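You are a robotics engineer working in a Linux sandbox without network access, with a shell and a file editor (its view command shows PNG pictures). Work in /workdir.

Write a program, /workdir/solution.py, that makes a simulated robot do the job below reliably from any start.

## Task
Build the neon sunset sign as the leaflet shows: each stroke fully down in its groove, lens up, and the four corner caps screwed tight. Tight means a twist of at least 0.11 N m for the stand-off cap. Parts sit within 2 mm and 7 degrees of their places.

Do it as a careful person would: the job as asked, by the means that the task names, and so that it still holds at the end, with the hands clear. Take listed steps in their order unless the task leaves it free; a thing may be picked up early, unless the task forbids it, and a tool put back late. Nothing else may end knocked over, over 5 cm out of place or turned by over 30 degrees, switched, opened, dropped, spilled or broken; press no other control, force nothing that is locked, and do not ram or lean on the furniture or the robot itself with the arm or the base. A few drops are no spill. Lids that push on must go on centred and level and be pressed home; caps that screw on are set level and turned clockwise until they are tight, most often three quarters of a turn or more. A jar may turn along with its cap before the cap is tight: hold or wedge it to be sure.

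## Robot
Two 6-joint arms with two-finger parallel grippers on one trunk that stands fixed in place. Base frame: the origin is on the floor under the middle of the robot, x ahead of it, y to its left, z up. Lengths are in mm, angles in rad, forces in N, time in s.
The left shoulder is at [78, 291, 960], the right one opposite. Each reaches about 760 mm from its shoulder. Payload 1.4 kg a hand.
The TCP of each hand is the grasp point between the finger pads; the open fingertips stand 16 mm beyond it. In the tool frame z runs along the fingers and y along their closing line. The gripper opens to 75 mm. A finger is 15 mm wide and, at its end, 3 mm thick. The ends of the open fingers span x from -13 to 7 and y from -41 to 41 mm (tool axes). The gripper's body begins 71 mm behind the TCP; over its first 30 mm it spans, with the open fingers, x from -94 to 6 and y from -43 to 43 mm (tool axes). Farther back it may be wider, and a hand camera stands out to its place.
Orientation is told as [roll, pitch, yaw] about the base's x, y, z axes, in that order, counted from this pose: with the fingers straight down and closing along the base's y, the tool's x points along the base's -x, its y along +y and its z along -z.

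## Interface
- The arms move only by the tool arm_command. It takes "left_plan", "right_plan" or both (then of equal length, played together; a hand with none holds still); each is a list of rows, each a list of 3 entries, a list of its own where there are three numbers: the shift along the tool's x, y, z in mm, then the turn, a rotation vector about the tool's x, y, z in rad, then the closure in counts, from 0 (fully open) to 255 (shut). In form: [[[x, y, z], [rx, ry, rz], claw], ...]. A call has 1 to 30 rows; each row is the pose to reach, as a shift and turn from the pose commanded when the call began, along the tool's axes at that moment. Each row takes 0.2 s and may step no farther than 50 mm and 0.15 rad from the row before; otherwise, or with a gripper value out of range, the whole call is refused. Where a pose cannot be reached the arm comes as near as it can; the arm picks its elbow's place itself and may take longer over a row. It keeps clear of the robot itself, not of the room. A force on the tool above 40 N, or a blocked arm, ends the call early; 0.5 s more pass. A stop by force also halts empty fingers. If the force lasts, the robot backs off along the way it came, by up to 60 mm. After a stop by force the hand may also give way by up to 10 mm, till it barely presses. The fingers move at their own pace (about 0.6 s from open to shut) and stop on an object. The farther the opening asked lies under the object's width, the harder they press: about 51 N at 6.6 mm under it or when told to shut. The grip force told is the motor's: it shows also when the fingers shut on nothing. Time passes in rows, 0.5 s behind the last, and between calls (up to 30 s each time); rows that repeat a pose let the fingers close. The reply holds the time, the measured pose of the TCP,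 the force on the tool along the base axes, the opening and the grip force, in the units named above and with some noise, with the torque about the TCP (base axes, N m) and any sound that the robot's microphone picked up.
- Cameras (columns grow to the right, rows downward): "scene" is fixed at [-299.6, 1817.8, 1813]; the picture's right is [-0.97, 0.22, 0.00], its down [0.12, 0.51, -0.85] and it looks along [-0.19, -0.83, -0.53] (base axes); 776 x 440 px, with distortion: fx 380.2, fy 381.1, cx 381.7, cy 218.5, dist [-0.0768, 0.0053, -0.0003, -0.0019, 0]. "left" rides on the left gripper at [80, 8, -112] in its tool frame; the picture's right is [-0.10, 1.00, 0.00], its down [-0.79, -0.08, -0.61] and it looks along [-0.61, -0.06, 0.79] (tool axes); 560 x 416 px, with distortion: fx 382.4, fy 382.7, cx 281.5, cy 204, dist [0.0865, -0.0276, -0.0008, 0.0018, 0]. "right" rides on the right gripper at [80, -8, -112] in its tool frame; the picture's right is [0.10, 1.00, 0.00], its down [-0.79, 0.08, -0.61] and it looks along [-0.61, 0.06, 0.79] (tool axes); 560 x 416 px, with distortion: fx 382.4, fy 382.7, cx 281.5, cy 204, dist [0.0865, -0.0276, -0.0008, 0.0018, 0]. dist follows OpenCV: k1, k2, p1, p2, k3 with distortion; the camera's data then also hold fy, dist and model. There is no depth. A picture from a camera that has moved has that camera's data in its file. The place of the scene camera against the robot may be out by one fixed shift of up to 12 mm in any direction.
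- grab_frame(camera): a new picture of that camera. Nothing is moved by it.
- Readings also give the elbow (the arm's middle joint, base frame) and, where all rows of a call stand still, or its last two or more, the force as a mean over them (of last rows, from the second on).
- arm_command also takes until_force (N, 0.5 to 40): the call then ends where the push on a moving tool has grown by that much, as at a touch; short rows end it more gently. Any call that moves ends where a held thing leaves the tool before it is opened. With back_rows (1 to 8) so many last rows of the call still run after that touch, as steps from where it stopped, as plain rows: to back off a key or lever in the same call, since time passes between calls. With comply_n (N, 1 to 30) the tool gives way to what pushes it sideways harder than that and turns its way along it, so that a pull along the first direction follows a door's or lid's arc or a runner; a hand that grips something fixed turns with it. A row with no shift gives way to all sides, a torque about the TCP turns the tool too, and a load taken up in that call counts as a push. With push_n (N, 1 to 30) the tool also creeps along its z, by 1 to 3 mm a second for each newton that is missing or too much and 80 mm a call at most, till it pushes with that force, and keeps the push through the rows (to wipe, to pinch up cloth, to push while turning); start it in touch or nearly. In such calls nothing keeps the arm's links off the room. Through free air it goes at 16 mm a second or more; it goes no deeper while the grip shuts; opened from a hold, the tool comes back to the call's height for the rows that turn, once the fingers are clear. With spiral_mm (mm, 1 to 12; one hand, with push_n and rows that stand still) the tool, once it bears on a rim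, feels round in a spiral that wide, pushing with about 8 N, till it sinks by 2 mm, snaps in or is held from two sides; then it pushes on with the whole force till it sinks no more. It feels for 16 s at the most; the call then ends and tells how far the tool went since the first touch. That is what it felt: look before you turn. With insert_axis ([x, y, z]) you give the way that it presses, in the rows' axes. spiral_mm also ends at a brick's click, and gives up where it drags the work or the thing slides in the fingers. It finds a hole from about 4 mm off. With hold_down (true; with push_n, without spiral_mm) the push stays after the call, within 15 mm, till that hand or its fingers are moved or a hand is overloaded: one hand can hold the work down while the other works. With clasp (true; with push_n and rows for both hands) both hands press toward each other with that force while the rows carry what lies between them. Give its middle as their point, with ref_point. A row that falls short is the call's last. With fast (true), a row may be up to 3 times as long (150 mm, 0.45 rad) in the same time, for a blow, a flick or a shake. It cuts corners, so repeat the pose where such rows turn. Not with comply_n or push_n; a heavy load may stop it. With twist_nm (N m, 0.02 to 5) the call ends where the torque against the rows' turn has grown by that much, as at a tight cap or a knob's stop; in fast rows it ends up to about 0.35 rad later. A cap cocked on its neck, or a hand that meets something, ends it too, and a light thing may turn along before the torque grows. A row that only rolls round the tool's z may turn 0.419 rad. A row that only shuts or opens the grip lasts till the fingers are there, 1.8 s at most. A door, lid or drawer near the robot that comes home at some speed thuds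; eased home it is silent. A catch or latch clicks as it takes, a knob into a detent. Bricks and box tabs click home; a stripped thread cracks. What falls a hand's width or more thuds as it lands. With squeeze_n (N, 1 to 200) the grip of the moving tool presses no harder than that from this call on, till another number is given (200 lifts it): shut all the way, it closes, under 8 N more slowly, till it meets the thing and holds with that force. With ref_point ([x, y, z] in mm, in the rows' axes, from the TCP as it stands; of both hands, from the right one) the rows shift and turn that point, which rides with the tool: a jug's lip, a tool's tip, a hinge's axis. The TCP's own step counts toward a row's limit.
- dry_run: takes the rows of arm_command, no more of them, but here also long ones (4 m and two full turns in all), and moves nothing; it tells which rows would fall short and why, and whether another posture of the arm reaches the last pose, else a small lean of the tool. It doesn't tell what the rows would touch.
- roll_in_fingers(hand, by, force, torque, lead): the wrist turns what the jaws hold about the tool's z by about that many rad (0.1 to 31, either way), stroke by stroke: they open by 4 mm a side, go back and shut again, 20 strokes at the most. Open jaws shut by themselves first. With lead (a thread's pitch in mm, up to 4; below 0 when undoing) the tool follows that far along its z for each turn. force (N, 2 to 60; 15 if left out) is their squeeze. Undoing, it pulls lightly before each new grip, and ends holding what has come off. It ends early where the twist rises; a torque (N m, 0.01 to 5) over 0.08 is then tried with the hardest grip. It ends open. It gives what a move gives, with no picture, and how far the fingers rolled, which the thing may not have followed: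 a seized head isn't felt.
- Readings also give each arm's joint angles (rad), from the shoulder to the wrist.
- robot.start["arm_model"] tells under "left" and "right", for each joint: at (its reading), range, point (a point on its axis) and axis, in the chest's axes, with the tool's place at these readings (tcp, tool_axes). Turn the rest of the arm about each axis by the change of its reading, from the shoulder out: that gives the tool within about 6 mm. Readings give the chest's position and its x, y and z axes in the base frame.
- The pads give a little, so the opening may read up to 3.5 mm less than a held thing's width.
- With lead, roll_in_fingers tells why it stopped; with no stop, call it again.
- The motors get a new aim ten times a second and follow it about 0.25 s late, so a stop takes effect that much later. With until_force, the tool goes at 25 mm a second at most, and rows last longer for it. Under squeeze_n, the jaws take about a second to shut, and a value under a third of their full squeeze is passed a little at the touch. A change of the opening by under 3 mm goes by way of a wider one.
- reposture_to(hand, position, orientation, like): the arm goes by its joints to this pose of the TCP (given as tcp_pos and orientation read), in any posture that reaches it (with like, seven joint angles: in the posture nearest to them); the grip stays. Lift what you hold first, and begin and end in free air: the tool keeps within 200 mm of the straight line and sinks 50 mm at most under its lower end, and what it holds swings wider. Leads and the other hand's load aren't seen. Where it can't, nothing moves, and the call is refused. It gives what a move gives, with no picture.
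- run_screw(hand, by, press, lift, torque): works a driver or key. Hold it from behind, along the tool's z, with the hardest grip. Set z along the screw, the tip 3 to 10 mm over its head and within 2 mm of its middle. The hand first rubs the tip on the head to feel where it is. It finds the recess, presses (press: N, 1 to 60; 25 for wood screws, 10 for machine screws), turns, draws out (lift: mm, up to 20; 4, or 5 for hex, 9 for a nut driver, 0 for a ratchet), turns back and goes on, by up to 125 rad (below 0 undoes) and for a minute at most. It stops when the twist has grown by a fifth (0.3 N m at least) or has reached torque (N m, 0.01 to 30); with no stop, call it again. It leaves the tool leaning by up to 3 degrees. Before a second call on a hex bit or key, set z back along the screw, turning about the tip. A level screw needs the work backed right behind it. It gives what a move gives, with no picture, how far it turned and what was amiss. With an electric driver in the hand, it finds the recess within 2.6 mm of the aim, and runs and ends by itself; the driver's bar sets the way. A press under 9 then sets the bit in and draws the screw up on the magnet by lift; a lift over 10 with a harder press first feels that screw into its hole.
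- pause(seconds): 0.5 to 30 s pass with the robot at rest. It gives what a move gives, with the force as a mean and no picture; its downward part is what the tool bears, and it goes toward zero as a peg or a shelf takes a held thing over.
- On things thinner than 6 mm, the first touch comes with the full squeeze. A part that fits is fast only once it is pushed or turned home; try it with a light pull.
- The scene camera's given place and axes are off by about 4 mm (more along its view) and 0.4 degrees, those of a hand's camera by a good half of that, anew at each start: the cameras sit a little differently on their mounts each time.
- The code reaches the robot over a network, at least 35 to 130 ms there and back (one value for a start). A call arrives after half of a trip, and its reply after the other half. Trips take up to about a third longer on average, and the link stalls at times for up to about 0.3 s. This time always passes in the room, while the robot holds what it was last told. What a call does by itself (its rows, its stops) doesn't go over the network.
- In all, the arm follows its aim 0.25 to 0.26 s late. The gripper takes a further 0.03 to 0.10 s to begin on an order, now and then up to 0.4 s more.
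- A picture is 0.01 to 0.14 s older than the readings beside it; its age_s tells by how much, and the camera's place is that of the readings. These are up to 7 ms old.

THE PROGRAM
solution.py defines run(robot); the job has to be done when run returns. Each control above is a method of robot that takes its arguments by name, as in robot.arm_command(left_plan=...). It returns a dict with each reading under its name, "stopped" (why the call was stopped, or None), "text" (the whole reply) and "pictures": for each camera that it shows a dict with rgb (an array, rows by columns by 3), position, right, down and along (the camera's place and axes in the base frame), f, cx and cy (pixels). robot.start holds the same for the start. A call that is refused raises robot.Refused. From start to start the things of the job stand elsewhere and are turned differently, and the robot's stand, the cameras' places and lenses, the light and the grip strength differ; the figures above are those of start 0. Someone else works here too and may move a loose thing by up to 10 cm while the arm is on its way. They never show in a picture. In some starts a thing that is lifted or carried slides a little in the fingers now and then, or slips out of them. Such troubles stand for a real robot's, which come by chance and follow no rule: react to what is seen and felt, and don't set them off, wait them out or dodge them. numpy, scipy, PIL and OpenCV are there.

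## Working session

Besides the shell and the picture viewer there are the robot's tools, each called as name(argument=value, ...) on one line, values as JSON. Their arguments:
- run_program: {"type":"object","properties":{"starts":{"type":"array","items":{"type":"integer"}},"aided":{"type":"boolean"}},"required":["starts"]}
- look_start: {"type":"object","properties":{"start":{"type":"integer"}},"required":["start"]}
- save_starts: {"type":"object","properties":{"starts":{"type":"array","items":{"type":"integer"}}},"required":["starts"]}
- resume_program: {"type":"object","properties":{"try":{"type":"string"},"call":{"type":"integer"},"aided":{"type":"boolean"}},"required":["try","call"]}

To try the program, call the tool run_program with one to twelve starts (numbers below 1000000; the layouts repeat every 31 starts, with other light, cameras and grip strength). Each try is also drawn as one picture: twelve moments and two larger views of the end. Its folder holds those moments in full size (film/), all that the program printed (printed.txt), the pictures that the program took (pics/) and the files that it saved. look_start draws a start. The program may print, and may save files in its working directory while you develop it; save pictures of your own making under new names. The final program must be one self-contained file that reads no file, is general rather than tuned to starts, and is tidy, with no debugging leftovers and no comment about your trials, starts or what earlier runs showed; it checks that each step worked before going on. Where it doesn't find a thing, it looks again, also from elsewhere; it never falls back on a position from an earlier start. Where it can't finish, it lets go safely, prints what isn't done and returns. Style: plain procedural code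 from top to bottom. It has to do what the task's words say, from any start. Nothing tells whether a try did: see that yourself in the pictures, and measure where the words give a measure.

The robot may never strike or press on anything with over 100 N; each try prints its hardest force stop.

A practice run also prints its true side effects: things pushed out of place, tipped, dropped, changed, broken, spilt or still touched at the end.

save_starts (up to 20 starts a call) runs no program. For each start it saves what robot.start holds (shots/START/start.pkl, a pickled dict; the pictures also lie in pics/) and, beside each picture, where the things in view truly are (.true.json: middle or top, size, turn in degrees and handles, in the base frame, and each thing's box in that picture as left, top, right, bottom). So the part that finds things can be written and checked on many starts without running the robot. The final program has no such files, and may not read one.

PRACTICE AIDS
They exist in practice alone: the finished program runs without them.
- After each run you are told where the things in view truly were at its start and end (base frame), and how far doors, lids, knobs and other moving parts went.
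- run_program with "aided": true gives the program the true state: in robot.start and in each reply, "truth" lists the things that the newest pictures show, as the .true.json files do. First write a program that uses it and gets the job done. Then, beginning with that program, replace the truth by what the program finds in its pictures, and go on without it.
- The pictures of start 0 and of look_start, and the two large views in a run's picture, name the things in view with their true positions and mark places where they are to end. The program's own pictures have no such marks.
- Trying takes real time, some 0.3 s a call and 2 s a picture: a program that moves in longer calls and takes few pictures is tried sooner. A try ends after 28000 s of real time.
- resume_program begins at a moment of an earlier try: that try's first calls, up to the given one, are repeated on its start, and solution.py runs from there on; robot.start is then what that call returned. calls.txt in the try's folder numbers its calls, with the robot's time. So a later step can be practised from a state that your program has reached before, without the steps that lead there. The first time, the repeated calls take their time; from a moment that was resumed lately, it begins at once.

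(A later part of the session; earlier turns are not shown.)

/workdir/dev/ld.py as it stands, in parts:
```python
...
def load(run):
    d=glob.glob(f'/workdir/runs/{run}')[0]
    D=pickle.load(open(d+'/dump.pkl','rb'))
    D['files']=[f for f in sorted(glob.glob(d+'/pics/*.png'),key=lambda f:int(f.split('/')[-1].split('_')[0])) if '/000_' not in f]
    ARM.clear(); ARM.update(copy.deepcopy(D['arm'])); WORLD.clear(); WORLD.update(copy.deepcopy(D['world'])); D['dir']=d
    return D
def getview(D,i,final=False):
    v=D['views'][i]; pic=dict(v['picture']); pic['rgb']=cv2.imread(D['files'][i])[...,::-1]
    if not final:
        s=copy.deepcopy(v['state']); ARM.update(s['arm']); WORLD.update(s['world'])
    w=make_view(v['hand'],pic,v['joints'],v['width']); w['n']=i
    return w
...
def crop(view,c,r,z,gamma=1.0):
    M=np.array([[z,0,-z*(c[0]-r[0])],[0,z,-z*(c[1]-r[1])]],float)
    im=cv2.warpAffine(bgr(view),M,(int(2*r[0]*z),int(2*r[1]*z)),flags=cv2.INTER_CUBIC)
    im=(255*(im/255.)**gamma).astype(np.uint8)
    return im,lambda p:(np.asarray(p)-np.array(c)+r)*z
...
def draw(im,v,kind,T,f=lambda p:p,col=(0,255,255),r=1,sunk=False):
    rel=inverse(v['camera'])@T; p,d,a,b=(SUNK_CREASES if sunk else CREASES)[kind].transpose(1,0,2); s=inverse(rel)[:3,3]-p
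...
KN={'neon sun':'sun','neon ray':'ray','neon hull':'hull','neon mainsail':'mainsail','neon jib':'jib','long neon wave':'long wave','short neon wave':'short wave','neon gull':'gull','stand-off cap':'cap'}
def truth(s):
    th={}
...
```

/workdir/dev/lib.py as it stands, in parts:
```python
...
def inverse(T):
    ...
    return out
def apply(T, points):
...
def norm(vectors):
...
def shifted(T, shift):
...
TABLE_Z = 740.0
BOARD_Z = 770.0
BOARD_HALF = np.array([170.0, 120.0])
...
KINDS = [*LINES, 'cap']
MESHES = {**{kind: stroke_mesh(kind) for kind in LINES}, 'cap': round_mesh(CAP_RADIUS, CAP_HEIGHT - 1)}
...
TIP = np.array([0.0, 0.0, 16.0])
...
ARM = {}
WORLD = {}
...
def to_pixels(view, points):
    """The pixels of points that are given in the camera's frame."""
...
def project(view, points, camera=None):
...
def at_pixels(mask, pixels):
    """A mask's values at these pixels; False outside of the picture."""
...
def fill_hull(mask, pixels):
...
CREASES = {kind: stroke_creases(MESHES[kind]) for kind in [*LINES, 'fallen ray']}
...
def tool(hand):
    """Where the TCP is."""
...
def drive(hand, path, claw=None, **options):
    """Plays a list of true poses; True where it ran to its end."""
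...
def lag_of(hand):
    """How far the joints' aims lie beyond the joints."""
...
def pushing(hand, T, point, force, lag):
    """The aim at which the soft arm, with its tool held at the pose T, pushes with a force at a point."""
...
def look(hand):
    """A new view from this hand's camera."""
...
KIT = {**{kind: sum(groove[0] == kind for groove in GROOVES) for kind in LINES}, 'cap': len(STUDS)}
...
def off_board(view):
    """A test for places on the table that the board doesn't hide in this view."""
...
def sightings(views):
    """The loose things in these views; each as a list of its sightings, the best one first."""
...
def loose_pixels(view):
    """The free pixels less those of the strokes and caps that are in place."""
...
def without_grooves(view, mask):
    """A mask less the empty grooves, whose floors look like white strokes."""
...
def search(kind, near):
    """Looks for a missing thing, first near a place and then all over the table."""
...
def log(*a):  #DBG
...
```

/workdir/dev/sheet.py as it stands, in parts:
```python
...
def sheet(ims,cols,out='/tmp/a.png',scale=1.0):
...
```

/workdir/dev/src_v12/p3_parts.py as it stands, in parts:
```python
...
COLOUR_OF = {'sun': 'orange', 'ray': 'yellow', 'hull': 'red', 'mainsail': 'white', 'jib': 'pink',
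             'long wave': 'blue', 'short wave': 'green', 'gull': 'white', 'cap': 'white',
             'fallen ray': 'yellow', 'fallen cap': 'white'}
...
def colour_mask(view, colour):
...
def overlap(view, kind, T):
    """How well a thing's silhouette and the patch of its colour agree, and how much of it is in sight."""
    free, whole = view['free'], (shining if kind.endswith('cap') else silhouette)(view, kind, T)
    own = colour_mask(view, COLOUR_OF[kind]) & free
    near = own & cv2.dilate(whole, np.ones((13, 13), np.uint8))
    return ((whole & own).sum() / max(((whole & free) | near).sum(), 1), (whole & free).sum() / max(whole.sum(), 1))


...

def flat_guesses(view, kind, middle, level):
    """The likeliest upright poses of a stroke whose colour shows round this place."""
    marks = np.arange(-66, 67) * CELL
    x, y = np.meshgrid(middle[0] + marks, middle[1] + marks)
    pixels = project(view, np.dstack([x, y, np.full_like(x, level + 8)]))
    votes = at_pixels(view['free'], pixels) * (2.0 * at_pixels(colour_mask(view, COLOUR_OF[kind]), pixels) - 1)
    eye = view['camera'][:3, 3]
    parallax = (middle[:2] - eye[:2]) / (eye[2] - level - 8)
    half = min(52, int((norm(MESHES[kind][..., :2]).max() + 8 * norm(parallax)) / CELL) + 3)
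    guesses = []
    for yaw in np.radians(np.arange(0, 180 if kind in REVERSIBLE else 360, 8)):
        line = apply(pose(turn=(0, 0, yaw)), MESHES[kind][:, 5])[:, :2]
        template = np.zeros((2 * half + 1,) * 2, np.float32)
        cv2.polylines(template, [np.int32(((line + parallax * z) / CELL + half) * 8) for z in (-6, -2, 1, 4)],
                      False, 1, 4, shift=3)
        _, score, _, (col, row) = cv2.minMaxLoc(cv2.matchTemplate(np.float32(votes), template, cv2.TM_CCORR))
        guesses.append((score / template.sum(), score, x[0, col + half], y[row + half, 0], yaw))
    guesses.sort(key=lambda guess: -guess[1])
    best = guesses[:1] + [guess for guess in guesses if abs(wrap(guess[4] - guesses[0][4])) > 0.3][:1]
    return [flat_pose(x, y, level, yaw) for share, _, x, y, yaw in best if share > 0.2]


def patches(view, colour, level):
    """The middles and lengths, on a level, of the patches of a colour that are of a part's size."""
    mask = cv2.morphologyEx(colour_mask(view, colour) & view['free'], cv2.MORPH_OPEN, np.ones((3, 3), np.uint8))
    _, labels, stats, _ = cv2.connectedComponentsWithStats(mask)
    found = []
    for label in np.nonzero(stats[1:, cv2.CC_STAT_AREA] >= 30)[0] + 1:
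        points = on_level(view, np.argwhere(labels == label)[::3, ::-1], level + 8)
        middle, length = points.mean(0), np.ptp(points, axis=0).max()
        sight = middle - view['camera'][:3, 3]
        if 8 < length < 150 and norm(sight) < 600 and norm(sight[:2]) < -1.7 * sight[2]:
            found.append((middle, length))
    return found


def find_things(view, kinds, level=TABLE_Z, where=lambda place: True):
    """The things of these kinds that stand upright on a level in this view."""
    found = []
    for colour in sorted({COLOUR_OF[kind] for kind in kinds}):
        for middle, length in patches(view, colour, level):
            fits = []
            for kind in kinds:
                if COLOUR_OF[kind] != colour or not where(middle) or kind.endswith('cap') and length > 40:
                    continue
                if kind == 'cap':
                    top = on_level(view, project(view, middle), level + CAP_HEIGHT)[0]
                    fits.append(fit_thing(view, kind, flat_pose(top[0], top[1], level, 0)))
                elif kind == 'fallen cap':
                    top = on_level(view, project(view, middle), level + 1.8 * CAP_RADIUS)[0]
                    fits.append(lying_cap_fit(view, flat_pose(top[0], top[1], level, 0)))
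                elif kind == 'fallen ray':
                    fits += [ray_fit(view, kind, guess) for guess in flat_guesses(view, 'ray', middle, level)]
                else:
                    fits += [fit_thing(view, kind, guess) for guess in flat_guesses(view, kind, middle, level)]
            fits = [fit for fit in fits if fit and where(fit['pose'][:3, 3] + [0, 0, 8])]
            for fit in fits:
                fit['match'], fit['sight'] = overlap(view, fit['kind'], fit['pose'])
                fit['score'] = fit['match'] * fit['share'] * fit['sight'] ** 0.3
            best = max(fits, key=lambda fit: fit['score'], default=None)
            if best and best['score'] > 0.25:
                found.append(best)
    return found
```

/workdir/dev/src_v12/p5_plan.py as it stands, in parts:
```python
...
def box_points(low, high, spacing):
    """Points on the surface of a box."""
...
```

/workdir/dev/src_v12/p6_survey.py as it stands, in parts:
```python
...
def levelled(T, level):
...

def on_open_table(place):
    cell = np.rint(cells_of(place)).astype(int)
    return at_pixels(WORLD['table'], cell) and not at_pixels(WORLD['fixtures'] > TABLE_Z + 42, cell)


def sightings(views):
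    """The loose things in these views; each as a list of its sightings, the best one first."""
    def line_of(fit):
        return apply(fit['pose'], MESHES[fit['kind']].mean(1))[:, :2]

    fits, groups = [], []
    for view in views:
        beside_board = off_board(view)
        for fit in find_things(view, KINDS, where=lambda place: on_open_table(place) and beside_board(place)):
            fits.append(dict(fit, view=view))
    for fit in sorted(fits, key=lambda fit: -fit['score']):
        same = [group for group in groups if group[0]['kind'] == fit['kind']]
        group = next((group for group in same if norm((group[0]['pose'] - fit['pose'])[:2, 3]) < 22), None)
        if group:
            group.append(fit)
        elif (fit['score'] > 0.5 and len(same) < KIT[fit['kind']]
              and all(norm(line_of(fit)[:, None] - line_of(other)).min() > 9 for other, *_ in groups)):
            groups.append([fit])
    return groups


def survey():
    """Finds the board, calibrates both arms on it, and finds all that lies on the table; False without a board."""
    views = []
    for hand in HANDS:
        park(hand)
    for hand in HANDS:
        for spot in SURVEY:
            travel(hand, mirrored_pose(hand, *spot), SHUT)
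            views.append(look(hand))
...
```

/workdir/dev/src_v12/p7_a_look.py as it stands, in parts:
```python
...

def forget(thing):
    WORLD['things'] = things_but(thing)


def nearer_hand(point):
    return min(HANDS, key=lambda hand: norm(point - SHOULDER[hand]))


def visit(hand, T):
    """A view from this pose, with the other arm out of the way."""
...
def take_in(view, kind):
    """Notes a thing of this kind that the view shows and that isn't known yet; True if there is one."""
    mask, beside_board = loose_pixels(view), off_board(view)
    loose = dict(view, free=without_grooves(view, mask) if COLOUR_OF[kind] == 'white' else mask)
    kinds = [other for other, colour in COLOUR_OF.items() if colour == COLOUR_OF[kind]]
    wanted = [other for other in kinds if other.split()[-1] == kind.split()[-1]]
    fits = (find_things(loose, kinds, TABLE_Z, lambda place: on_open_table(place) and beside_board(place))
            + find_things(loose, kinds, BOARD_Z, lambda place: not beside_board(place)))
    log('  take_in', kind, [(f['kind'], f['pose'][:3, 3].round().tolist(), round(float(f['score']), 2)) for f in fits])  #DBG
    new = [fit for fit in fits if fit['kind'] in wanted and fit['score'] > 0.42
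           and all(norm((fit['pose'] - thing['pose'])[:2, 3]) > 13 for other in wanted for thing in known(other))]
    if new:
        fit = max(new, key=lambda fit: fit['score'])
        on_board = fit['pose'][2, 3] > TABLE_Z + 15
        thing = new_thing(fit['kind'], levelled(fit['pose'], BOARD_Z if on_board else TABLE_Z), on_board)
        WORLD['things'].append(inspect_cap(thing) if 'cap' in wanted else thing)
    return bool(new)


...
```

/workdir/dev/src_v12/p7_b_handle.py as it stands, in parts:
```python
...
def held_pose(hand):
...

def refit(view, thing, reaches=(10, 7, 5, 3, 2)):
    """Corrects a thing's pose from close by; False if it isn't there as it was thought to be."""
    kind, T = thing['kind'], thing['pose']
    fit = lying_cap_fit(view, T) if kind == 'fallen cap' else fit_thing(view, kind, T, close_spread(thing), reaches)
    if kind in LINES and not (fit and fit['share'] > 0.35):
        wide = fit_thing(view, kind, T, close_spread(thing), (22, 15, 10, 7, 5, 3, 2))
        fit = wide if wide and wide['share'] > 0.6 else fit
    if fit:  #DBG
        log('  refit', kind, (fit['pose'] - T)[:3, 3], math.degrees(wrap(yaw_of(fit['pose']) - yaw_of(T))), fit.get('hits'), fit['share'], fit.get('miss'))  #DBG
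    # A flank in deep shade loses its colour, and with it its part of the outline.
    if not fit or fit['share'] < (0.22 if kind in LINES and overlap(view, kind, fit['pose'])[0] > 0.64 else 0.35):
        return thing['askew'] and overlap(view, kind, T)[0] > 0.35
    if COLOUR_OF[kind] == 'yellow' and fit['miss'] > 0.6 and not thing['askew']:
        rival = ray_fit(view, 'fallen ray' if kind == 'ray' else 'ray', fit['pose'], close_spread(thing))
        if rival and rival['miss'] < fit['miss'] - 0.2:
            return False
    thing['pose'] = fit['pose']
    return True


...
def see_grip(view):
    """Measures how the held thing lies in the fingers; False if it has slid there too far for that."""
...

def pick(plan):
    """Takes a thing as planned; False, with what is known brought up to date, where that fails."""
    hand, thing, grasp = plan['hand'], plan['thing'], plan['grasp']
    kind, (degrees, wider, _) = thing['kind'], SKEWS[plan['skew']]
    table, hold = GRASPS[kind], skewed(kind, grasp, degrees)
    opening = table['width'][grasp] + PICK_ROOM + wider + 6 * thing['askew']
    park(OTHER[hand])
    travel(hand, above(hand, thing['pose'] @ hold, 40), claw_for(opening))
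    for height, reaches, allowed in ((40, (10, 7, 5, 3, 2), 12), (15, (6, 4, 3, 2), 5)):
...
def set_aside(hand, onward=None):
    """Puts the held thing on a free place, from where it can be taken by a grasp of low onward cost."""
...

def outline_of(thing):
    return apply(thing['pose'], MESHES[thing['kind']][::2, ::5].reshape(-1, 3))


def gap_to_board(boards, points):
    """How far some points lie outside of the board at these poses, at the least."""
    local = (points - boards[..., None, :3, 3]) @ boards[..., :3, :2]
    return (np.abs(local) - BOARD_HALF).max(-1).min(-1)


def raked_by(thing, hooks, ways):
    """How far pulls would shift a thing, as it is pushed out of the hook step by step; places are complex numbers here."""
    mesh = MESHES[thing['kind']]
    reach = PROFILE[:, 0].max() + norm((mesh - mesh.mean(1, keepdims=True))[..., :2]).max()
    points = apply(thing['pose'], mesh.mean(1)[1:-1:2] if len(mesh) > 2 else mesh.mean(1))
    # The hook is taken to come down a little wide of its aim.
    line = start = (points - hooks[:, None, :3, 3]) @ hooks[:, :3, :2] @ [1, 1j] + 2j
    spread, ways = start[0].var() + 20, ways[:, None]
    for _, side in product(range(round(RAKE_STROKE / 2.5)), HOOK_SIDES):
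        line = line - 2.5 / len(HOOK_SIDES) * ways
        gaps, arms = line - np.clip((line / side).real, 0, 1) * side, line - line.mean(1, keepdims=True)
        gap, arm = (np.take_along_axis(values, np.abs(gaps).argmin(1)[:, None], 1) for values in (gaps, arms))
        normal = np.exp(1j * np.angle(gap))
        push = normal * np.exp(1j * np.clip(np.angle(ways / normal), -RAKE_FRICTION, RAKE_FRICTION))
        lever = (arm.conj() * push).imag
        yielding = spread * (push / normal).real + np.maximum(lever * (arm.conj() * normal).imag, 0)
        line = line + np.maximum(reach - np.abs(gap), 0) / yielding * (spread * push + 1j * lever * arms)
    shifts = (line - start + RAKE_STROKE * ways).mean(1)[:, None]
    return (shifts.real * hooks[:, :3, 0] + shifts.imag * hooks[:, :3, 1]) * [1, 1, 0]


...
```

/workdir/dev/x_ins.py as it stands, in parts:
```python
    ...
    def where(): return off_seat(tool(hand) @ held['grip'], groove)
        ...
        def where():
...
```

```bash
cd /workdir/dev; python - <<'E'
import re
def sub(f,a,b):
    s=open(f).read(); assert s.count(a)==1,(f,a,s.count(a)); open(f,'w').write(s.replace(a,b))
f='src/p3_parts.py'
sub(f,'''def flat_guesses(view, kind, middle, level):
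    """The likeliest upright poses of a stroke whose colour shows round this place."""''','''def flat_guesses(view, kind, patch, middle, level):
    """The likeliest upright poses of a stroke that shows as this patch; other patches of its colour count for little."""''')
sub(f,'''    votes = at_pixels(view['free'], pixels) * (2.0 * at_pixels(colour_mask(view, COLOUR_OF[kind]), pixels) - 1)
''','''    coloured = at_pixels(colour_mask(view, COLOUR_OF[kind]), pixels) * (1.2 + 0.8 * at_pixels(patch, pixels))
    votes = at_pixels(view['free'], pixels) * (coloured - 1)
''')
sub(f,'''"""The middles and lengths, on a level, of the patches of a colour that are of a part's size."""''','''"""The patches of a colour that are of a part's size: their masks, and their middles and lengths on a level."""''')
sub(f,'''            found.append((middle, length))''','''            found.append((cv2.dilate(np.uint8(labels == label), np.ones((5, 5), np.uint8)), middle, length))''')
sub(f,'for middle, length in patches(','for patch, middle, length in patches(')
sub(f,"flat_guesses(view, 'ray', middle, level)","flat_guesses(view, 'ray', patch, middle, level)")
sub(f,"flat_guesses(view, kind, middle, level)]","flat_guesses(view, kind, patch, middle, level)]")
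sub(f,'''            fits = [fit for fit in fits if fit and where(fit['pose'][:3, 3] + [0, 0, 8])]
''','''            fits = [fit for fit in fits if fit and where((fit['pose'][:3, 3] + [0, 0, 8] + 3 * middle) / 4)]
''')
f='src/p6_survey.py'
sub(f,'''def on_open_table(place):''','''def past_board(view):
    """The view less the board's dark face, which may hide a part of what lies on the table."""
    face = np.zeros(view['free'].shape, np.uint8)
    rim = apply(inverse(view['camera']) @ WORLD['board'], box_points((*-BOARD_HALF - 6, 0), (*BOARD_HALF + 6, 1), 20))
    rim = rim[norm(rim[:, :2]) < 1.3 * rim[:, 2]]
    if len(rim):
        fill_hull(face, to_pixels(view, rim))
    face = cv2.dilate(face & colour_mask(view, 'other'), np.ones((7, 7), np.uint8))
    return dict(view, free=view['free'] & (1 - face))


def on_open_table(place):''')
sub(f,"for fit in find_things(view, KINDS, where","for fit in find_things(past_board(view), KINDS, where")
f='src/p7_a_look.py'
sub(f,"fits = (find_things(loose, kinds, TABLE_Z,","fits = (find_things(past_board(loose), kinds, TABLE_Z,")
f='src/p7_b_handle.py'
sub(f,'''    kind, T = thing['kind'], thing['pose']
    fit = lying''','''    kind, T = thing['kind'], thing['pose']
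    view = past_board(view) if under_board(thing) else view
    fit = lying''')
sub(f,'''def refit(view''','''def outline_of(thing):
    return apply(thing['pose'], MESHES[thing['kind']][::2, ::5].reshape(-1, 3))


def gap_to_board(boards, points):
    """How far some points lie outside of the board at these poses, at the least."""
    local = (points - boards[..., None, :3, 3]) @ boards[..., :3, :2]
    return (np.abs(local) - BOARD_HALF).max(-1).min(-1)


def under_board(thing):
    """Whether a thing on the table may reach in under the board's edge."""
    return thing['pose'][2, 3] < TABLE_Z + 8 and gap_to_board(WORLD['board'], outline_of(thing)) < 5


def refit(view''')
sub(f,'''def outline_of(thing):
    return apply(thing['pose'], MESHES[thing['kind']][::2, ::5].reshape(-1, 3))


def gap_to_board(boards, points):
    """How far some points lie outside of the board at these poses, at the least."""
    local = (points - boards[..., None, :3, 3]) @ boards[..., :3, :2]
    return (np.abs(local) - BOARD_HALF).max(-1).min(-1)


def raked_by''','''def raked_by''')
sub(f,'''def pick(plan):''','''def slide_out(hand):
    """Draws the held thing along the table, out from under the board, which it would lift with it."""
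    board, start, lag = levelled(WORLD['board'], BOARD_Z), tool(hand), lag_of(hand)
    tip = apply(inverse(board), apply(start, TIP))[:2]
    axis = np.argmax(np.abs(tip) - BOARD_HALF)
    outward = np.sign(tip[axis]) * board[:3, axis]
    distance = BOARD_HALF[axis] + 22 - ((outline_of(ARM[hand]['held']) - board[:3, 3]) @ outward).min()
    log('SLIDE OUT', outward, distance)  #DBG
    path = [shifted(start, share * distance * outward + [0, 0, share]) for share in np.linspace(0, 1, 10)]
    drive(hand, [pushing(hand, T, T[:3, 3], 2 * outward, lag) for T in path])
    look(hand)  #DBG


def pick(plan):''')
sub(f,'''    forget(thing)
    see_grip(look(hand))
    return True
''','''    forget(thing)
    if under_board(thing):
        print(f'The {kind} lies under the edge of the board; sliding it out.')
        slide_out(hand)
        set_aside(hand)
        return False
    see_grip(look(hand))
    return True
''')
E
sed -n '/^def box_points/,/^def /p;/^def fill_hull/,/^def /p;/^def to_pixels/,/^def /p;/^def at_pixels/,/^def /p' src/*.py; sed -n '/^def plan_for/,$p;/^def free_places/,/^def /p;/^def pick_costs/,/^def /p' src/p5_plan.py; cat mk.sh; ./mk.sh
```

```text
def to_pixels(view, points):
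    """The pixels of points that are given in the camera's frame."""
    depth = np.maximum(points[..., 2], 1e-3)
    x, y = points[..., 0] / depth, points[..., 1] / depth
    k1, k2, p1, p2, k3 = view['dist']
    r2 = np.minimum(x * x + y * y, 2.0)
    radial = 1 + r2 * (k1 + r2 * (k2 + r2 * k3))
    x, y = np.clip(x, -5, 5), np.clip(y, -5, 5)
    lens = view['lens']
    return np.stack([lens[0, 0] * (x * radial + 2 * p1 * x * y + p2 * (r2 + 2 * x * x)) + lens[0, 2],
                     lens[1, 1] * (y * radial + p1 * (r2 + 2 * y * y) + 2 * p2 * x * y) + lens[1, 2]], -1)


def project(view, points, camera=None):
def at_pixels(mask, pixels):
    """A mask's values at these pixels; False outside of the picture."""
    x, y = np.rint(pixels[..., 0]).astype(int), np.rint(pixels[..., 1]).astype(int)
    inside = (x >= 0) & (y >= 0) & (x < mask.shape[1]) & (y < mask.shape[0])
    return inside & (mask[np.clip(y, 0, mask.shape[0] - 1), np.clip(x, 0, mask.shape[1] - 1)] > 0)


def sample(image, pixels):
def fill_hull(mask, pixels):
    cv2.fillConvexPoly(mask, cv2.convexHull(np.int32(np.rint(pixels * 16))), 1, shift=4)


# A finger's cross-sections from its tip back: z, front x, back x, thickness.
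FINGER = np.array([[16, 5.7, -5, 3.0], [-3, 5.7, -19, 5.5], [-18, 5.7, -30, 10.5], [-45, 6, -55, 21.0],
                   [-62, 6, -80, 25.0], [-72, 6, -94, 25.0]])
BODY_ROW = 320


def finger_points(width, side):
def box_points(low, high, spacing):
    """Points on the surface of a box."""
    runs = [np.linspace(a, b, max(2, math.ceil((b - a) / spacing) + 1)) for a, b in zip(low, high)]
    grid = np.stack(np.meshgrid(*runs, indexing='ij'), -1).reshape(-1, 3)
    return grid[(np.isclose(grid, low) | np.isclose(grid, high)).any(1)]


def hand_points(hand, width):
def pick_costs(hand, thing, maps):
    """For each grasp the cost of picking a thing up with it, and the number of the skew it takes."""
    table, costs = GRASPS[thing['kind']], []
    risks = np.where(table['width'] > 8, np.inf, LAST_RESORT * (table['pose'][:, 2, 2] > -0.8))
    for degrees, wider, extra in SKEWS:
        holds = np.array([skewed(thing['kind'], grasp, degrees) for grasp in range(len(table['pose']))])
        costs.append(table['cost'] + thing['troubles'][hand] + (extra + risks if degrees else 0)
                     + pose_costs(hand, thing['pose'] @ holds, table['width'] + PICK_ROOM + wider, maps))
        if np.isfinite(costs[0]).any():
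            break
    return np.min(costs, 0), np.argmin(costs, 0)


# ---------------------------------------------------------------- ways into the grooves

# A stroke goes in with one corner of an end first: its pitch and roll for that, and their cost.
LEAD_TILTS = [(math.radians(9), math.radians(14), 0.0), (math.radians(6), math.radians(7), 1.5)]
FOOT_HALF_WIDTH = PROFILE[0, 0]


def leads_of(kind):
def free_places(kind, maps, avoid=None):
    """Poses at which a thing can be set down on the open table, and how cramped or near the edge each one is."""
    free = WORLD['table'] & (1 - WORLD['unseen']) & np.uint8(maps[0] <= TABLE_Z)
    room = MAP_CELL * cv2.distanceTransform(free if avoid is None else free & (1 - avoid), cv2.DIST_L2, 5)
    spots = MAP_POINTS[::12, ::12][(room[::12, ::12] > 12) & (MAP_POINTS[::12, ::12, 0] > PLATE_FRONT + 80)]
    spots = spots[np.argsort(np.max([norm(spots - SHOULDER[hand]) for hand in HANDS], 0))][:260]
    poses = np.array([flat_pose(*spot, yaw) for spot in spots for yaw in np.radians(range(0, 360, 20))]).reshape(-1, 4, 4)
    outline = MESHES[kind][:, [1, 5, 9, 13] if kind.endswith('cap') else [1, 5, 9]].reshape(-1, 3)
    cells = np.rint(cells_of(outline @ np.swapaxes(poses[:, :3, :3], 1, 2) + poses[:, None, :3, 3])).astype(int)
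    least = room[np.clip(cells[..., 1], 0, MAP_SHAPE[0] - 1), np.clip(cells[..., 0], 0, MAP_SHAPE[1] - 1)].min(1)
    poses, least = poses[least > 20], least[least > 20]
    return poses, 25 / np.minimum(least, 45) + np.maximum(EDGE_ROOM - from_edge(poses[:, :3, 3]), 0) / 70


def best_legs(kind, places, costs, maps=None):
def plan_for(things, finish):
    """The next move for one of these things: to its goal, or to a place from where it can get there."""
    kind, maps, plans, picks = things[0]['kind'], height_maps(), [], []
    for thing in things:
        picks.append({hand: pick_costs(hand, thing, maps) for hand in HANDS})
        for hand, (costs, skews) in picks[-1].items():
            total = costs + finish[hand] + (np.inf if thing['askew'] else 0)
            plans.append({'cost': total.min(), 'thing': thing, 'hand': hand, 'grasp': total.argmin(),
                          'skew': skews[total.argmin()]})
    best = min(plans, key=lambda plan: plan['cost'])
    onward = {hand: finish[hand] + GRASPS[kind]['cost'] for hand in HANDS}
    least = min(costs.min() for costs in onward.values())
    if best['cost'] < least + 3.5 + 3 * best['thing']['moves']:
        return best
    staged = []
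    for thing, choices in zip(things, picks):
        first = {hand: choices[hand][0] for hand in HANDS}
        plan = staging_plan(thing, first, onward)
        # Where one place on the way isn't enough, any place will do from which the thing is easy to take.
        if plan is None and not np.isfinite(best['cost']) and np.isfinite(least) and thing['moves'] < 3:
            plan = staging_plan(thing, {hand: first[hand] + 20 for hand in HANDS}, any_grasp(kind))
        if plan and plan['onward'] < best['cost'] - 2:
            staged.append(dict(plan, thing=thing, skew=choices[plan['hand']][1][plan['grasp']]))
    return min(staged, key=lambda plan: plan['cost'], default=best if np.isfinite(best['cost']) else None)
#!/bin/bash
# usage: mk.sh main.py  -> builds solution.py and dev/lib.py
cd /workdir/dev
cat src/p[1-7]_*.py src/dbg.py > lib.py
cat lib.py ${1:-src/p8_main.py} > ../solution.py
```

```bash
cd /workdir/dev; python - <<'E'
def sub(f,a,b):
    s=open(f).read(); assert s.count(a)==1,(f,a,s.count(a)); open(f,'w').write(s.replace(a,b))
f='src/p7_b_handle.py'
sub(f,'''    board, start, lag = levelled(WORLD['board'], BOARD_Z), tool(hand), lag_of(hand)
''','''    board, held, start, lag = levelled(WORLD['board'], BOARD_Z), ARM[hand]['held'], tool(hand), lag_of(hand)
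''')
sub(f,"outline_of(ARM[hand]['held']) - board","outline_of(held) - board")
sub(f,'''2 * outward, lag) for T in path])
    look(hand)  #DBG
''','''2 * outward, lag) for T in path])
    look(hand)  #DBG
    held['pose'] = levelled(held_pose(hand), TABLE_Z)
''')
E
./mk.sh
cat > t27.py <<'E'
import sys,os
os.environ['OMP_NUM_THREADS']='1'; os.environ['OPENBLAS_NUM_THREADS']='1'
from ld import *
cv2.setNumThreads(1)
for run in sys.argv[1:]:
    D=load(run); s=int(run.split('start')[1])
    line=[l for l in open(D['dir']+'/log.txt') if '] things' in l][0]
    n=int(re.search(r' v(\d+)\]',line).group(1)); old=eval(line.split('] things')[1])
    st=copy.deepcopy(D['views'][n+1]['state']); b=copy.deepcopy(D['views'][n]['state'])
    ARM.update(st['arm']); WORLD.update(st['world'])
    views=[getview(D,i,final=True) for i in range(n+1)]
    G=sightings(views)
    new=[(g[0]['kind'],g[0]['pose'][:2,3],g[0]['score'],len(g)) for g in G]
    msg=[]; ds=[]; dn=[]
    for k,p,sc,c in new:
        m=[o for o in old if o[0]==k and norm(np.array(o[1])-p)<25]
        if not m: msg.append(('NEW',k,p.round().tolist(),round(sc,2),c))
        else:
            ds.append(sc-m[0][2]); dn.append(c-m[0][3])
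            if sc<m[0][2]-0.12: msg.append(('worse',k,p.round().tolist(),round(sc,2),m[0][2]))
    for o in old:
        if not [1 for k,p,sc,c in new if o[0]==k and norm(np.array(o[1])-p)<25]: msg.append(('LOST',o))
    print(run,len(old),len(new),'dscore %.3f dcount %.2f'%(np.mean(ds),np.mean(dn)),'min',round(min(x[2] for x in new),2),msg,flush=True)
E
(time python t27.py $(ls ../runs | grep ^036) > o1.txt 2>&1) 2>&1 | grep real & python t27.py $(ls ../runs | grep ^030) > o2.txt 2>&1; wait; cat o1.txt o2.txt
```

```text
real	1m25.778s
036_start124 20 20 dscore 0.004 dcount 0.00 min 0.65 []
036_start125 19 19 dscore 0.007 dcount -0.05 min 0.72 []
036_start126 20 20 dscore 0.003 dcount -0.25 min 0.69 []
036_start127 20 20 dscore 0.003 dcount -0.05 min 0.62 []
036_start128 20 20 dscore 0.000 dcount -0.05 min 0.64 []
036_start129 20 20 dscore -0.006 dcount -0.15 min 0.65 []
036_start130 20 20 dscore -0.002 dcount -0.10 min 0.65 []
036_start131 19 20 dscore 0.000 dcount -0.11 min 0.63 [('NEW', 'gull', [706.0, -340.0], np.float64(0.64), 3)]
036_start132 20 20 dscore 0.004 dcount 0.00 min 0.63 []
036_start133 19 19 dscore 0.002 dcount 0.11 min 0.73 []
036_start134 20 20 dscore 0.003 dcount -0.10 min 0.62 []
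036_start135 20 20 dscore -0.001 dcount -0.10 min 0.68 []
030_start37 20 20 dscore -0.002 dcount -0.10 min 0.68 []
030_start41 20 20 dscore 0.003 dcount -0.10 min 0.59 []
030_start43 20 20 dscore 0.000 dcount -0.05 min 0.67 [('NEW', 'jib', [466.0, -306.0], np.float64(0.82), 1), ('LOST', ('jib', [436.0, -282.0], 0.85, 5))]
030_start51 20 20 dscore -0.002 dcount 0.20 min 0.68 []
030_start52 20 20 dscore 0.009 dcount 0.00 min 0.67 []
030_start53 20 20 dscore 0.001 dcount -0.15 min 0.63 []
030_start55 20 20 dscore -0.000 dcount 0.10 min 0.67 []
030_start56 20 20 dscore -0.001 dcount 0.00 min 0.61 []
030_start57 20 20 dscore 0.001 dcount 0.00 min 0.65 []
030_start58 20 20 dscore 0.005 dcount -0.25 min 0.64 []
030_start60 20 20 dscore 0.002 dcount -0.10 min 0.7 []
030_start61 20 20 dscore 0.001 dcount 0.05 min 0.75 []
```

```bash
cd /workdir/dev; cat > t28.py <<'E'
from ld import *
from collections import Counter
for run in ['030_start43','036_start125','036_start133']:
    D=load(run); s=int(run.split('start')[1])
    line=[l for l in open(D['dir']+'/log.txt') if '] things' in l][0]
    n=int(re.search(r' v(\d+)\]',line).group(1)); old=eval(line.split('] things')[1])
    st=copy.deepcopy(D['views'][n+1]['state'])
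    ARM.update(st['arm']); WORLD.update(st['world'])
    views=[getview(D,i,final=True) for i in range(n+1)]
    miss=[k for k in KIT if Counter(o[0] for o in old)[k]<KIT[k]] or ['jib']
    print(run,miss,[(t['centre'],t['yaw']) for t in truth(s) if KN.get(t['name']) in miss],[o for o in old if o[0] in miss])
    for v in views:
        tr=[t['centre'] for t in D['views'][v['n']]['truth'] or [] if KN.get(t['name']) in miss]
        fs=[(f['kind'],f['pose'][:2,3].round().tolist(),round(float(f['score']),2)) for f in find_things(past_board(v),miss,where=lambda p:on_open_table(p) and off_board(v)(p))]
        if fs or tr: print('  ',v['n'],fs,tr if len(miss)==1 and KIT[miss[0]]<3 else '')
E
python t28.py; grep -n "SEARCH" ../runs/036_start133/log.txt ../runs/030_start43/log.txt
```

```text
030_start43 ['jib'] [([419.0, -289.0, 748.0], 81.0)] [('jib', [436.0, -282.0], 0.85, 5)]
   0 [] [[419.0, -289.0, 748.0]]
   1 [] [[419.0, -289.0, 748.0]]
   2 [] [[419.0, -289.0, 748.0]]
   3 [] [[419.0, -289.0, 748.0]]
   4 [] [[419.0, -289.0, 748.0]]
   5 [] [[419.0, -289.0, 748.0]]
   6 [] [[419.0, -289.0, 748.0]]
   7 [] [[419.0, -289.0, 748.0]]
   8 [] [[419.0, -289.0, 748.0]]
   9 [] [[419.0, -289.0, 748.0]]
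   10 [] [[419.0, -289.0, 748.0]]
   11 [] [[419.0, -289.0, 748.0]]
   12 [] [[419.0, -289.0, 748.0]]
   13 [] [[419.0, -289.0, 748.0]]
   14 [] [[419.0, -289.0, 748.0]]
   15 [] [[419.0, -289.0, 748.0]]
   16 [] [[419.0, -289.0, 748.0]]
   17 [('jib', [437.0, -282.0], 0.77)] [[419.0, -289.0, 748.0]]
   18 [('jib', [436.0, -280.0], 0.81)] [[419.0, -289.0, 748.0]]
   19 [('jib', [437.0, -283.0], 0.52)] [[419.0, -289.0, 748.0]]
   20 [('jib', [436.0, -282.0], 0.76)] [[419.0, -289.0, 748.0]]
   21 [] [[419.0, -289.0, 748.0]]
   22 [('jib', [466.0, -306.0], 0.82)] [[419.0, -289.0, 748.0]]
   23 [] [[419.0, -289.0, 748.0]]
   24 [] [[419.0, -289.0, 748.0]]
   25 [] [[419.0, -289.0, 748.0]]
   26 [] [[419.0, -289.0, 748.0]]
   27 [] [[419.0, -289.0, 748.0]]
   28 [] [[419.0, -289.0, 748.0]]
   29 [] [[419.0, -289.0, 748.0]]
   30 [] [[419.0, -289.0, 748.0]]
   31 [] [[419.0, -289.0, 748.0]]
   32 [] [[419.0, -289.0, 748.0]]
   33 [] [[419.0, -289.0, 748.0]]
036_start125 ['mainsail'] [([746.0, 395.0, 748.0], -76.0)] []
   0 [] [[746.0, 395.0, 748.0]]
   1 [] [[746.0, 395.0, 748.0]]
   2 [] [[746.0, 395.0, 748.0]]
   3 [] [[746.0, 395.0, 748.0]]
   4 [] [[746.0, 395.0, 748.0]]
   5 [] [[746.0, 395.0, 748.0]]
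   6 [] [[746.0, 395.0, 748.0]]
   7 [('mainsail', [760.0, 370.0], 0.47)] [[746.0, 395.0, 748.0]]
   8 [('mainsail', [759.0, 368.0], 0.29)] [[746.0, 395.0, 748.0]]
   9 [('mainsail', [759.0, 373.0], 0.46)] [[746.0, 395.0, 748.0]]
   10 [] [[746.0, 395.0, 748.0]]
   11 [] [[746.0, 395.0, 748.0]]
   12 [] [[746.0, 395.0, 748.0]]
   13 [] [[746.0, 395.0, 748.0]]
   14 [] [[746.0, 395.0, 748.0]]
   15 [] [[746.0, 395.0, 748.0]]
   16 [] [[746.0, 395.0, 748.0]]
   17 [] [[746.0, 395.0, 748.0]]
   18 [] [[746.0, 395.0, 748.0]]
   19 [] [[746.0, 395.0, 748.0]]
   20 [] [[746.0, 395.0, 748.0]]
   21 [] [[746.0, 395.0, 748.0]]
   22 [] [[746.0, 395.0, 748.0]]
   23 [] [[746.0, 395.0, 748.0]]
   24 [] [[746.0, 395.0, 748.0]]
   25 [] [[746.0, 395.0, 748.0]]
   26 [] [[746.0, 395.0, 748.0]]
   27 [('mainsail', [740.0, 168.0], 0.41)] [[746.0, 395.0, 748.0]]
   28 [] [[746.0, 395.0, 748.0]]
   29 [] [[746.0, 395.0, 748.0]]
   30 [] [[746.0, 395.0, 748.0]]
   31 [] [[746.0, 395.0, 748.0]]
   32 [] [[746.0, 395.0, 748.0]]
   33 [] [[746.0, 395.0, 748.0]]
036_start133 ['mainsail'] [([513.0, 341.0, 748.0], 4.0)] []
   0 [('mainsail', [520.0, 331.0], 0.6)] [[513.0, 341.0, 748.0]]
   1 [('mainsail', [519.0, 330.0], 0.55)] [[513.0, 341.0, 748.0]]
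   2 [] [[513.0, 341.0, 748.0]]
   3 [('mainsail', [519.0, 331.0], 0.55)] [[513.0, 341.0, 748.0]]
   4 [] [[513.0, 341.0, 748.0]]
   5 [] [[513.0, 341.0, 748.0]]
   6 [] [[513.0, 341.0, 748.0]]
   7 [] [[513.0, 341.0, 748.0]]
   8 [('mainsail', [519.0, 331.0], 0.78)] [[513.0, 341.0, 748.0]]
   9 [('mainsail', [519.0, 333.0], 0.72), ('mainsail', [519.0, 333.0], 0.7)] [[513.0, 341.0, 748.0]]
   10 [] [[513.0, 341.0, 748.0]]
   11 [] [[513.0, 341.0, 748.0]]
   12 [] [[513.0, 341.0, 748.0]]
   13 [] [[513.0, 341.0, 748.0]]
   14 [] [[513.0, 341.0, 748.0]]
   15 [] [[513.0, 341.0, 748.0]]
   16 [] [[513.0, 341.0, 748.0]]
   17 [] [[513.0, 341.0, 748.0]]
   18 [] [[513.0, 341.0, 748.0]]
   19 [] [[513.0, 341.0, 748.0]]
   20 [] [[513.0, 341.0, 748.0]]
   21 [] [[513.0, 341.0, 748.0]]
   22 [] [[513.0, 341.0, 748.0]]
   23 [] [[513.0, 341.0, 748.0]]
   24 [] [[513.0, 341.0, 748.0]]
   25 [] [[513.0, 341.0, 748.0]]
   26 [] [[513.0, 341.0, 748.0]]
   27 [] [[513.0, 341.0, 748.0]]
   28 [] [[513.0, 341.0, 748.0]]
   29 [] [[513.0, 341.0, 748.0]]
   30 [('mainsail', [680.0, -152.0], 0.35)] [[513.0, 341.0, 748.0]]
   31 [] [[513.0, 341.0, 748.0]]
   32 [] [[513.0, 341.0, 748.0]]
   33 [] [[513.0, 341.0, 748.0]]
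../runs/036_start133/log.txt:109:[292 c167 v55] SEARCH ray [563.66, 240.89, 740.0]
../runs/036_start133/log.txt:232:[529 c299 v82] SEARCH mainsail [431.68, 28.28, 770.73]
../runs/036_start133/log.txt:533:[1109 c601 v152] SEARCH cap [537.91, 302.87, 740.0]
../runs/030_start43/log.txt:370:[817 c480 v111] SEARCH ray [719.27, -147.85, 740.24]
../runs/030_start43/log.txt:399:[875 c516 v122] SEARCH ray [717.27, -141.34, 739.16]
../runs/030_start43/log.txt:425:[934 c551 v131] SEARCH ray [711.45, -131.65, 740.09]
../runs/030_start43/log.txt:572:[1241 c727 v166] SEARCH mainsail [722.89, 218.55, 740.06]
../runs/030_start43/log.txt:600:[1296 c763 v175] SEARCH mainsail [720.78, 228.7, 739.61]
../runs/030_start43/log.txt:621:[1337 c785 v182] SEARCH mainsail [774.78, 229.93, 740.0]
../runs/030_start43/log.txt:645:[1384 c815 v190] SEARCH mainsail [718.78, 236.68, 739.46]
../runs/030_start43/log.txt:668:[1434 c846 v199] SEARCH mainsail [715.86, 243.29, 739.88]
../runs/030_start43/log.txt:695:[1490 c881 v208] SEARCH mainsail [715.77, 248.38, 739.53]
../runs/030_start43/log.txt:719:[1543 c913 v217] SEARCH mainsail [716.27, 254.14, 739.41]
../runs/030_start43/log.txt:746:[1598 c948 v226] SEARCH mainsail [714.98, 260.77, 739.98]
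../runs/030_start43/log.txt:771:[1652 c981 v235] SEARCH mainsail [710.21, 271.06, 739.46]
../runs/030_start43/log.txt:795:[1701 c1013 v244] SEARCH mainsail [709.66, 284.81, 739.65]
../runs/030_start43/log.txt:902:[1902 c1126 v270] SEARCH long wave [532.16, -389.34, 740.0]
../runs/030_start43/log.txt:910:[1914 c1135 v273] SEARCH long wave [536.82, -388.62, 739.69]
../runs/030_start43/log.txt:919:[1929 c1146 v276] SEARCH long wave [536.93, -388.94, 739.88]
../runs/030_start43/log.txt:924:[1939 c1153 v278] SEARCH long wave [532.68, -388.42, 740.0]
../runs/030_start43/log.txt:932:[1952 c1162 v281] SEARCH long wave [537.09, -388.74, 739.86]
```

```bash
cd /workdir/dev; grep "] things" ../runs/036_start133/log.txt | cut -c1-900; sed -n '232,240p' ../runs/036_start133/log.txt | cut -c1-250; cat > t29.py <<'E'
from ld import *
ims=[]
for run,kind,idx,P in [('030_start43','jib',[22,18],(436,-282,748)),('036_start125','mainsail',[7,8,9],(759,370,748)),('036_start133','mainsail',[0,8,9],(519,331,748))]:
    D=load(run); s=int(run.split('start')[1])
    line=[l for l in open(D['dir']+'/log.txt') if '] things' in l][0]
    n=int(re.search(r' v(\d+)\]',line).group(1))
    st=copy.deepcopy(D['views'][n+1]['state'])
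    ARM.update(st['arm']); WORLD.update(st['world'])
    for i in idx:
        v=getview(D,i,final=True)
        im,ff=crop(v,np.ravel(project(v,np.array(P,float))),np.array([80,60]),2.5)
        for f in find_things(past_board(v),[k for k in KINDS if COLOUR_OF[k]==COLOUR_OF[kind]],where=lambda p:on_open_table(p) and off_board(v)(p)):
            if norm(f['pose'][:3,3]-P)<70:
                print(run,i,f['kind'],f['pose'][:3,3].round(),[round(float(f[k]),2) for k in ('score','match','share','sight')])
                if f['kind'] in CREASES: draw(im,v,f['kind'],f['pose'],ff)
        ims.append(im)
sheet(ims,4,scale=0.9)
E
python t29.py
```

```text
[121 c81 v33] things [('cap', [296.0, 47.0], 0.85, 9), ('cap', [304.0, 143.0], 0.82, 6), ('cap', [397.0, 255.0], 0.8, 5), ('cap', [538.0, 303.0], 0.81, 1), ('gull', [299.0, 375.0], 0.92, 4), ('gull', [379.0, -378.0], 0.84, 2), ('hull', [493.0, -302.0], 0.91, 7), ('jib', [356.0, -316.0], 0.81, 4), ('long wave', [307.0, 302.0], 0.76, 4), ('long wave', [628.0, 382.0], 0.73, 5), ('long wave', [629.0, -276.0], 0.78, 6), ('ray', [222.0, -266.0], 0.93, 4), ('ray', [241.0, -375.0], 0.95, 4), ('ray', [411.0, -252.0], 0.92, 5), ('ray', [454.0, 305.0], 0.93, 4), ('ray', [564.0, 241.0], 0.93, 7), ('short wave', [237.0, 272.0], 0.9, 3), ('short wave', [277.0, -204.0], 0.74, 4), ('sun', [431.0, 474.0], 0.9, 4)]
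[529 c299 v82] SEARCH mainsail [431.68, 28.28, 770.73]
[537 c303 v83]   take_in mainsail [('cap', [457.0, -224.0, 740.0], 0.63), ('fallen cap', [467.0, 108.0, 770.0], 0.29)]
[543 c306 v84]   take_in mainsail [('mainsail', [517.0, 338.0, 740.0], 0.38), ('fallen cap', [347.0, 94.0, 770.0], 0.37)]
[552 c310 v85]   take_in mainsail [('cap', [398.0, 253.0, 740.0], 0.7)]
[562 c313 v86]   take_in mainsail []
[567 c316 v87]   locate (596, 0.97, [433.0, 28.0, 769.8], -95.6, 0.1) [([432.0, 38.0], -95.0)]
[571 c319 v88]   take_in mainsail [('cap', [459.0, -221.0, 740.0], 0.63), ('fallen cap', [346.0, -44.0, 770.0], 0.45), ('fallen cap', [463.0, 143.0, 770.0], 0.35), ('fallen cap', [463.0, 143.0, 770.0], 0.35), ('fallen cap', [377.0, -3.0, 770.0], 0.26
[574 c321 v89]   take_in mainsail [('fallen cap', [494.0, 287.0, 740.0], 0.31), ('cap', [456.0, -223.0, 740.0], 0.57)]
[578 c323 v90]   take_in mainsail []
030_start43 22 jib [ 466. -306.  740.] [0.82, 0.94, 0.89, 0.91]
030_start43 18 jib [ 436. -280.  740.] [0.81, 0.9, 0.89, 1.0]
036_start125 7 mainsail [760. 370. 740.] [0.47, 0.83, 0.56, 1.0]
036_start125 8 gull [728. 359. 740.] [0.35, 0.69, 0.61, 0.55]
036_start125 9 mainsail [759. 373. 740.] [0.46, 0.83, 0.56, 1.0]
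036_start133 0 mainsail [520. 331. 740.] [0.6, 0.85, 0.71, 1.0]
036_start133 8 mainsail [519. 331. 740.] [0.78, 0.92, 0.86, 0.96]
036_start133 9 mainsail [519. 333. 740.] [0.72, 0.89, 0.81, 0.97]
036_start133 9 mainsail [519. 333. 740.] [0.7, 0.89, 0.8, 0.97]
```

View /tmp/a.png

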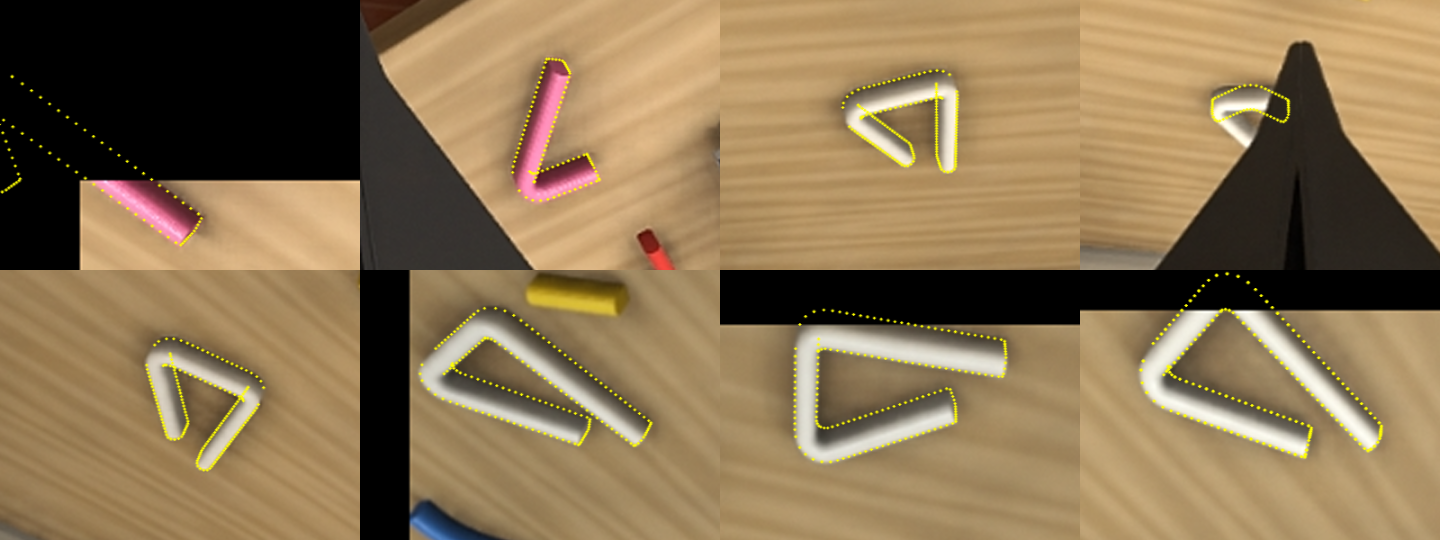

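```bash
cd /workdir/dev; python - <<'E'
def sub(f,a,b):
    s=open(f).read(); assert s.count(a)==1,(f,a,s.count(a)); open(f,'w').write(s.replace(a,b))
f='src/p3_parts.py'
sub(f,'''    return ((whole & own).sum() / max(((whole & free) | near).sum(), 1), (whole & free).sum() / max(whole.sum(), 1))
''','''    pictured = at_pixels(np.ones_like(free), project(view, apply(T, MESHES[kind]))).mean()
    return (whole & own).sum() / max(((whole & free) | near).sum(), 1), pictured * (whole & free).sum() / max(whole.sum(), 1)
''')
f='src/p6_survey.py'
s=open(f).read()
a=s.index('    for fit in sorted(fits, key=lambda fit: -fit[\'score\']):'); b=s.index('def survey():')
s=s[:a]+'''    for fit in sorted(fits, key=lambda fit: -fit['score']):
        group = next((group for group in groups if group[0]['kind'] == fit['kind']
                      and norm((group[0]['pose'] - fit['pose'])[:2, 3]) < 22), None)
        if group:
            group.append(fit)
        else:
            groups.append([fit])
    for group in sorted(groups, key=trust, reverse=True):
        if (trust(group) > 0.5 and sum(other['kind'] == group[0]['kind'] for other, *_ in things) < KIT[group[0]['kind']]
                and all(norm(line_of(group[0])[:, None] - line_of(other)).min() > 9 for other, *_ in things)):
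            things.append(group)
    return things


'''+s[b:]
open(f,'w').write(s)
sub(f,'''    fits, groups = [], []
''','''    def trust(group):
        others = {id(fit['view']) for fit in group if fit['score'] > 0.4} - {id(group[0]['view'])}
        return group[0]['score'] + 0.1 * min(len(others), 3)

    fits, groups, things = [], [], []
''')
E
./mk.sh; grep -n "overlap(" src/*.py | cut -c1-170
python t27.py $(ls ../runs | grep ^036) > o1.txt 2>&1 & python t27.py $(ls ../runs | grep -E "^030") > o2.txt 2>&1; wait; cat o1.txt o2.txt
cat > t30.py <<'E'
from ld import *
ims=[]
D=load('036_start131')
for i in range(139,164):
    v=getview(D,i)
    mask,bb=loose_pixels(v),off_board(v)
    loose=dict(v,free=without_grooves(v,mask))
    for f in find_things(loose,['mainsail','gull','cap','fallen cap'],BOARD_Z,lambda p:not bb(p)):
        if f['score']>0.38:
            print(i,f['kind'],f['pose'][:3,3].round(),round(f['score'],2))
            px=np.ravel(project(v,f['pose'][:3,3]+[0,0,8]))
            w=dict(v,rgb=np.uint8(v['rgb']*(0.5+0.5*loose['free'][...,None])))
            im,ff=crop(w,px,np.array([60,45]),3); cv2.circle(im,(180,135),25,(0,255,255),1); ims.append(im)
sheet(ims[:12],4,scale=0.9)
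E
python t30.py
```

```text
src/p3_parts.py:166:def overlap(view, kind, T):
src/p3_parts.py:204:            fits.append({'kind': 'fallen cap', 'pose': guess, 'share': overlap(view, 'fallen cap', guess)[0]})
src/p3_parts.py:271:                fit['match'], fit['sight'] = overlap(view, fit['kind'], fit['pose'])
src/p7_b_handle.py:49:    if not fit or fit['share'] < (0.22 if kind in LINES and overlap(view, kind, fit['pose'])[0] > 0.64 else 0.35):
src/p7_b_handle.py:50:        return thing['askew'] and overlap(view, kind, T)[0] > 0.35
src/p7_d_stroke.py:155:                if overlap(view, GROOVES[groove][0], seat)[1] > 0.9 and norm((seat - view['camera'])[:3, 3]) < 270:
036_start124 20 20 dscore -0.001 dcount 0.00 min 0.62 []
036_start125 19 20 dscore 0.005 dcount -0.05 min 0.47 [('NEW', 'mainsail', [760.0, 370.0], np.float64(0.47), 2)]
036_start126 20 20 dscore -0.005 dcount -0.25 min 0.69 []
036_start127 20 20 dscore -0.002 dcount 0.00 min 0.62 []
036_start128 20 20 dscore -0.002 dcount -0.05 min 0.64 []
036_start129 20 20 dscore -0.017 dcount -0.15 min 0.65 [('worse', 'gull', [523.0, -284.0], np.float64(0.72), 0.91)]
036_start130 20 20 dscore -0.016 dcount -0.10 min 0.65 [('worse', 'mainsail', [621.0, 234.0], np.float64(0.74), 0.87), ('worse', 'gull', [436.0, -351.0], np.float64(0.72), 0.85)]
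036_start131 19 20 dscore -0.005 dcount -0.16 min 0.63 [('NEW', 'gull', [706.0, -340.0], np.float64(0.64), 3)]
036_start132 20 20 dscore -0.005 dcount 0.05 min 0.6 []
036_start133 19 20 dscore -0.015 dcount 0.11 min 0.69 [('NEW', 'cap', [497.0, -391.0], np.float64(0.79), 4), ('NEW', 'mainsail', [519.0, 331.0], np.float64(0.77), 6), ('LOST', ('cap', [538.0, 303.0], 0.81, 1))]
036_start134 20 20 dscore -0.004 dcount -0.05 min 0.62 []
036_start135 20 20 dscore -0.012 dcount -0.10 min 0.68 []
030_start37 20 20 dscore -0.014 dcount -0.10 min 0.68 [('worse', 'mainsail', [621.0, 234.0], np.float64(0.74), 0.88)]
030_start41 20 20 dscore -0.009 dcount -0.05 min 0.59 []
030_start43 20 20 dscore -0.008 dcount -0.10 min 0.67 []
030_start51 20 20 dscore -0.008 dcount 0.20 min 0.68 []
030_start52 20 20 dscore 0.004 dcount 0.00 min 0.67 []
030_start53 20 20 dscore -0.005 dcount -0.15 min 0.63 []
030_start55 20 20 dscore -0.012 dcount 0.05 min 0.67 []
030_start56 20 20 dscore -0.008 dcount 0.00 min 0.61 []
030_start57 20 20 dscore -0.009 dcount 0.00 min 0.65 []
030_start58 20 20 dscore -0.007 dcount -0.30 min 0.6 []
030_start60 20 20 dscore -0.016 dcount -0.10 min 0.65 []
030_start61 20 20 dscore -0.014 dcount 0.10 min 0.71 [('worse', 'gull', [569.0, -280.0], np.float64(0.71), 0.91)]
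142 fallen cap [ 470. -115.  770.] 0.61
144 fallen cap [452.  29. 770.] 0.4
144 fallen cap [452.  29. 770.] 0.4
```

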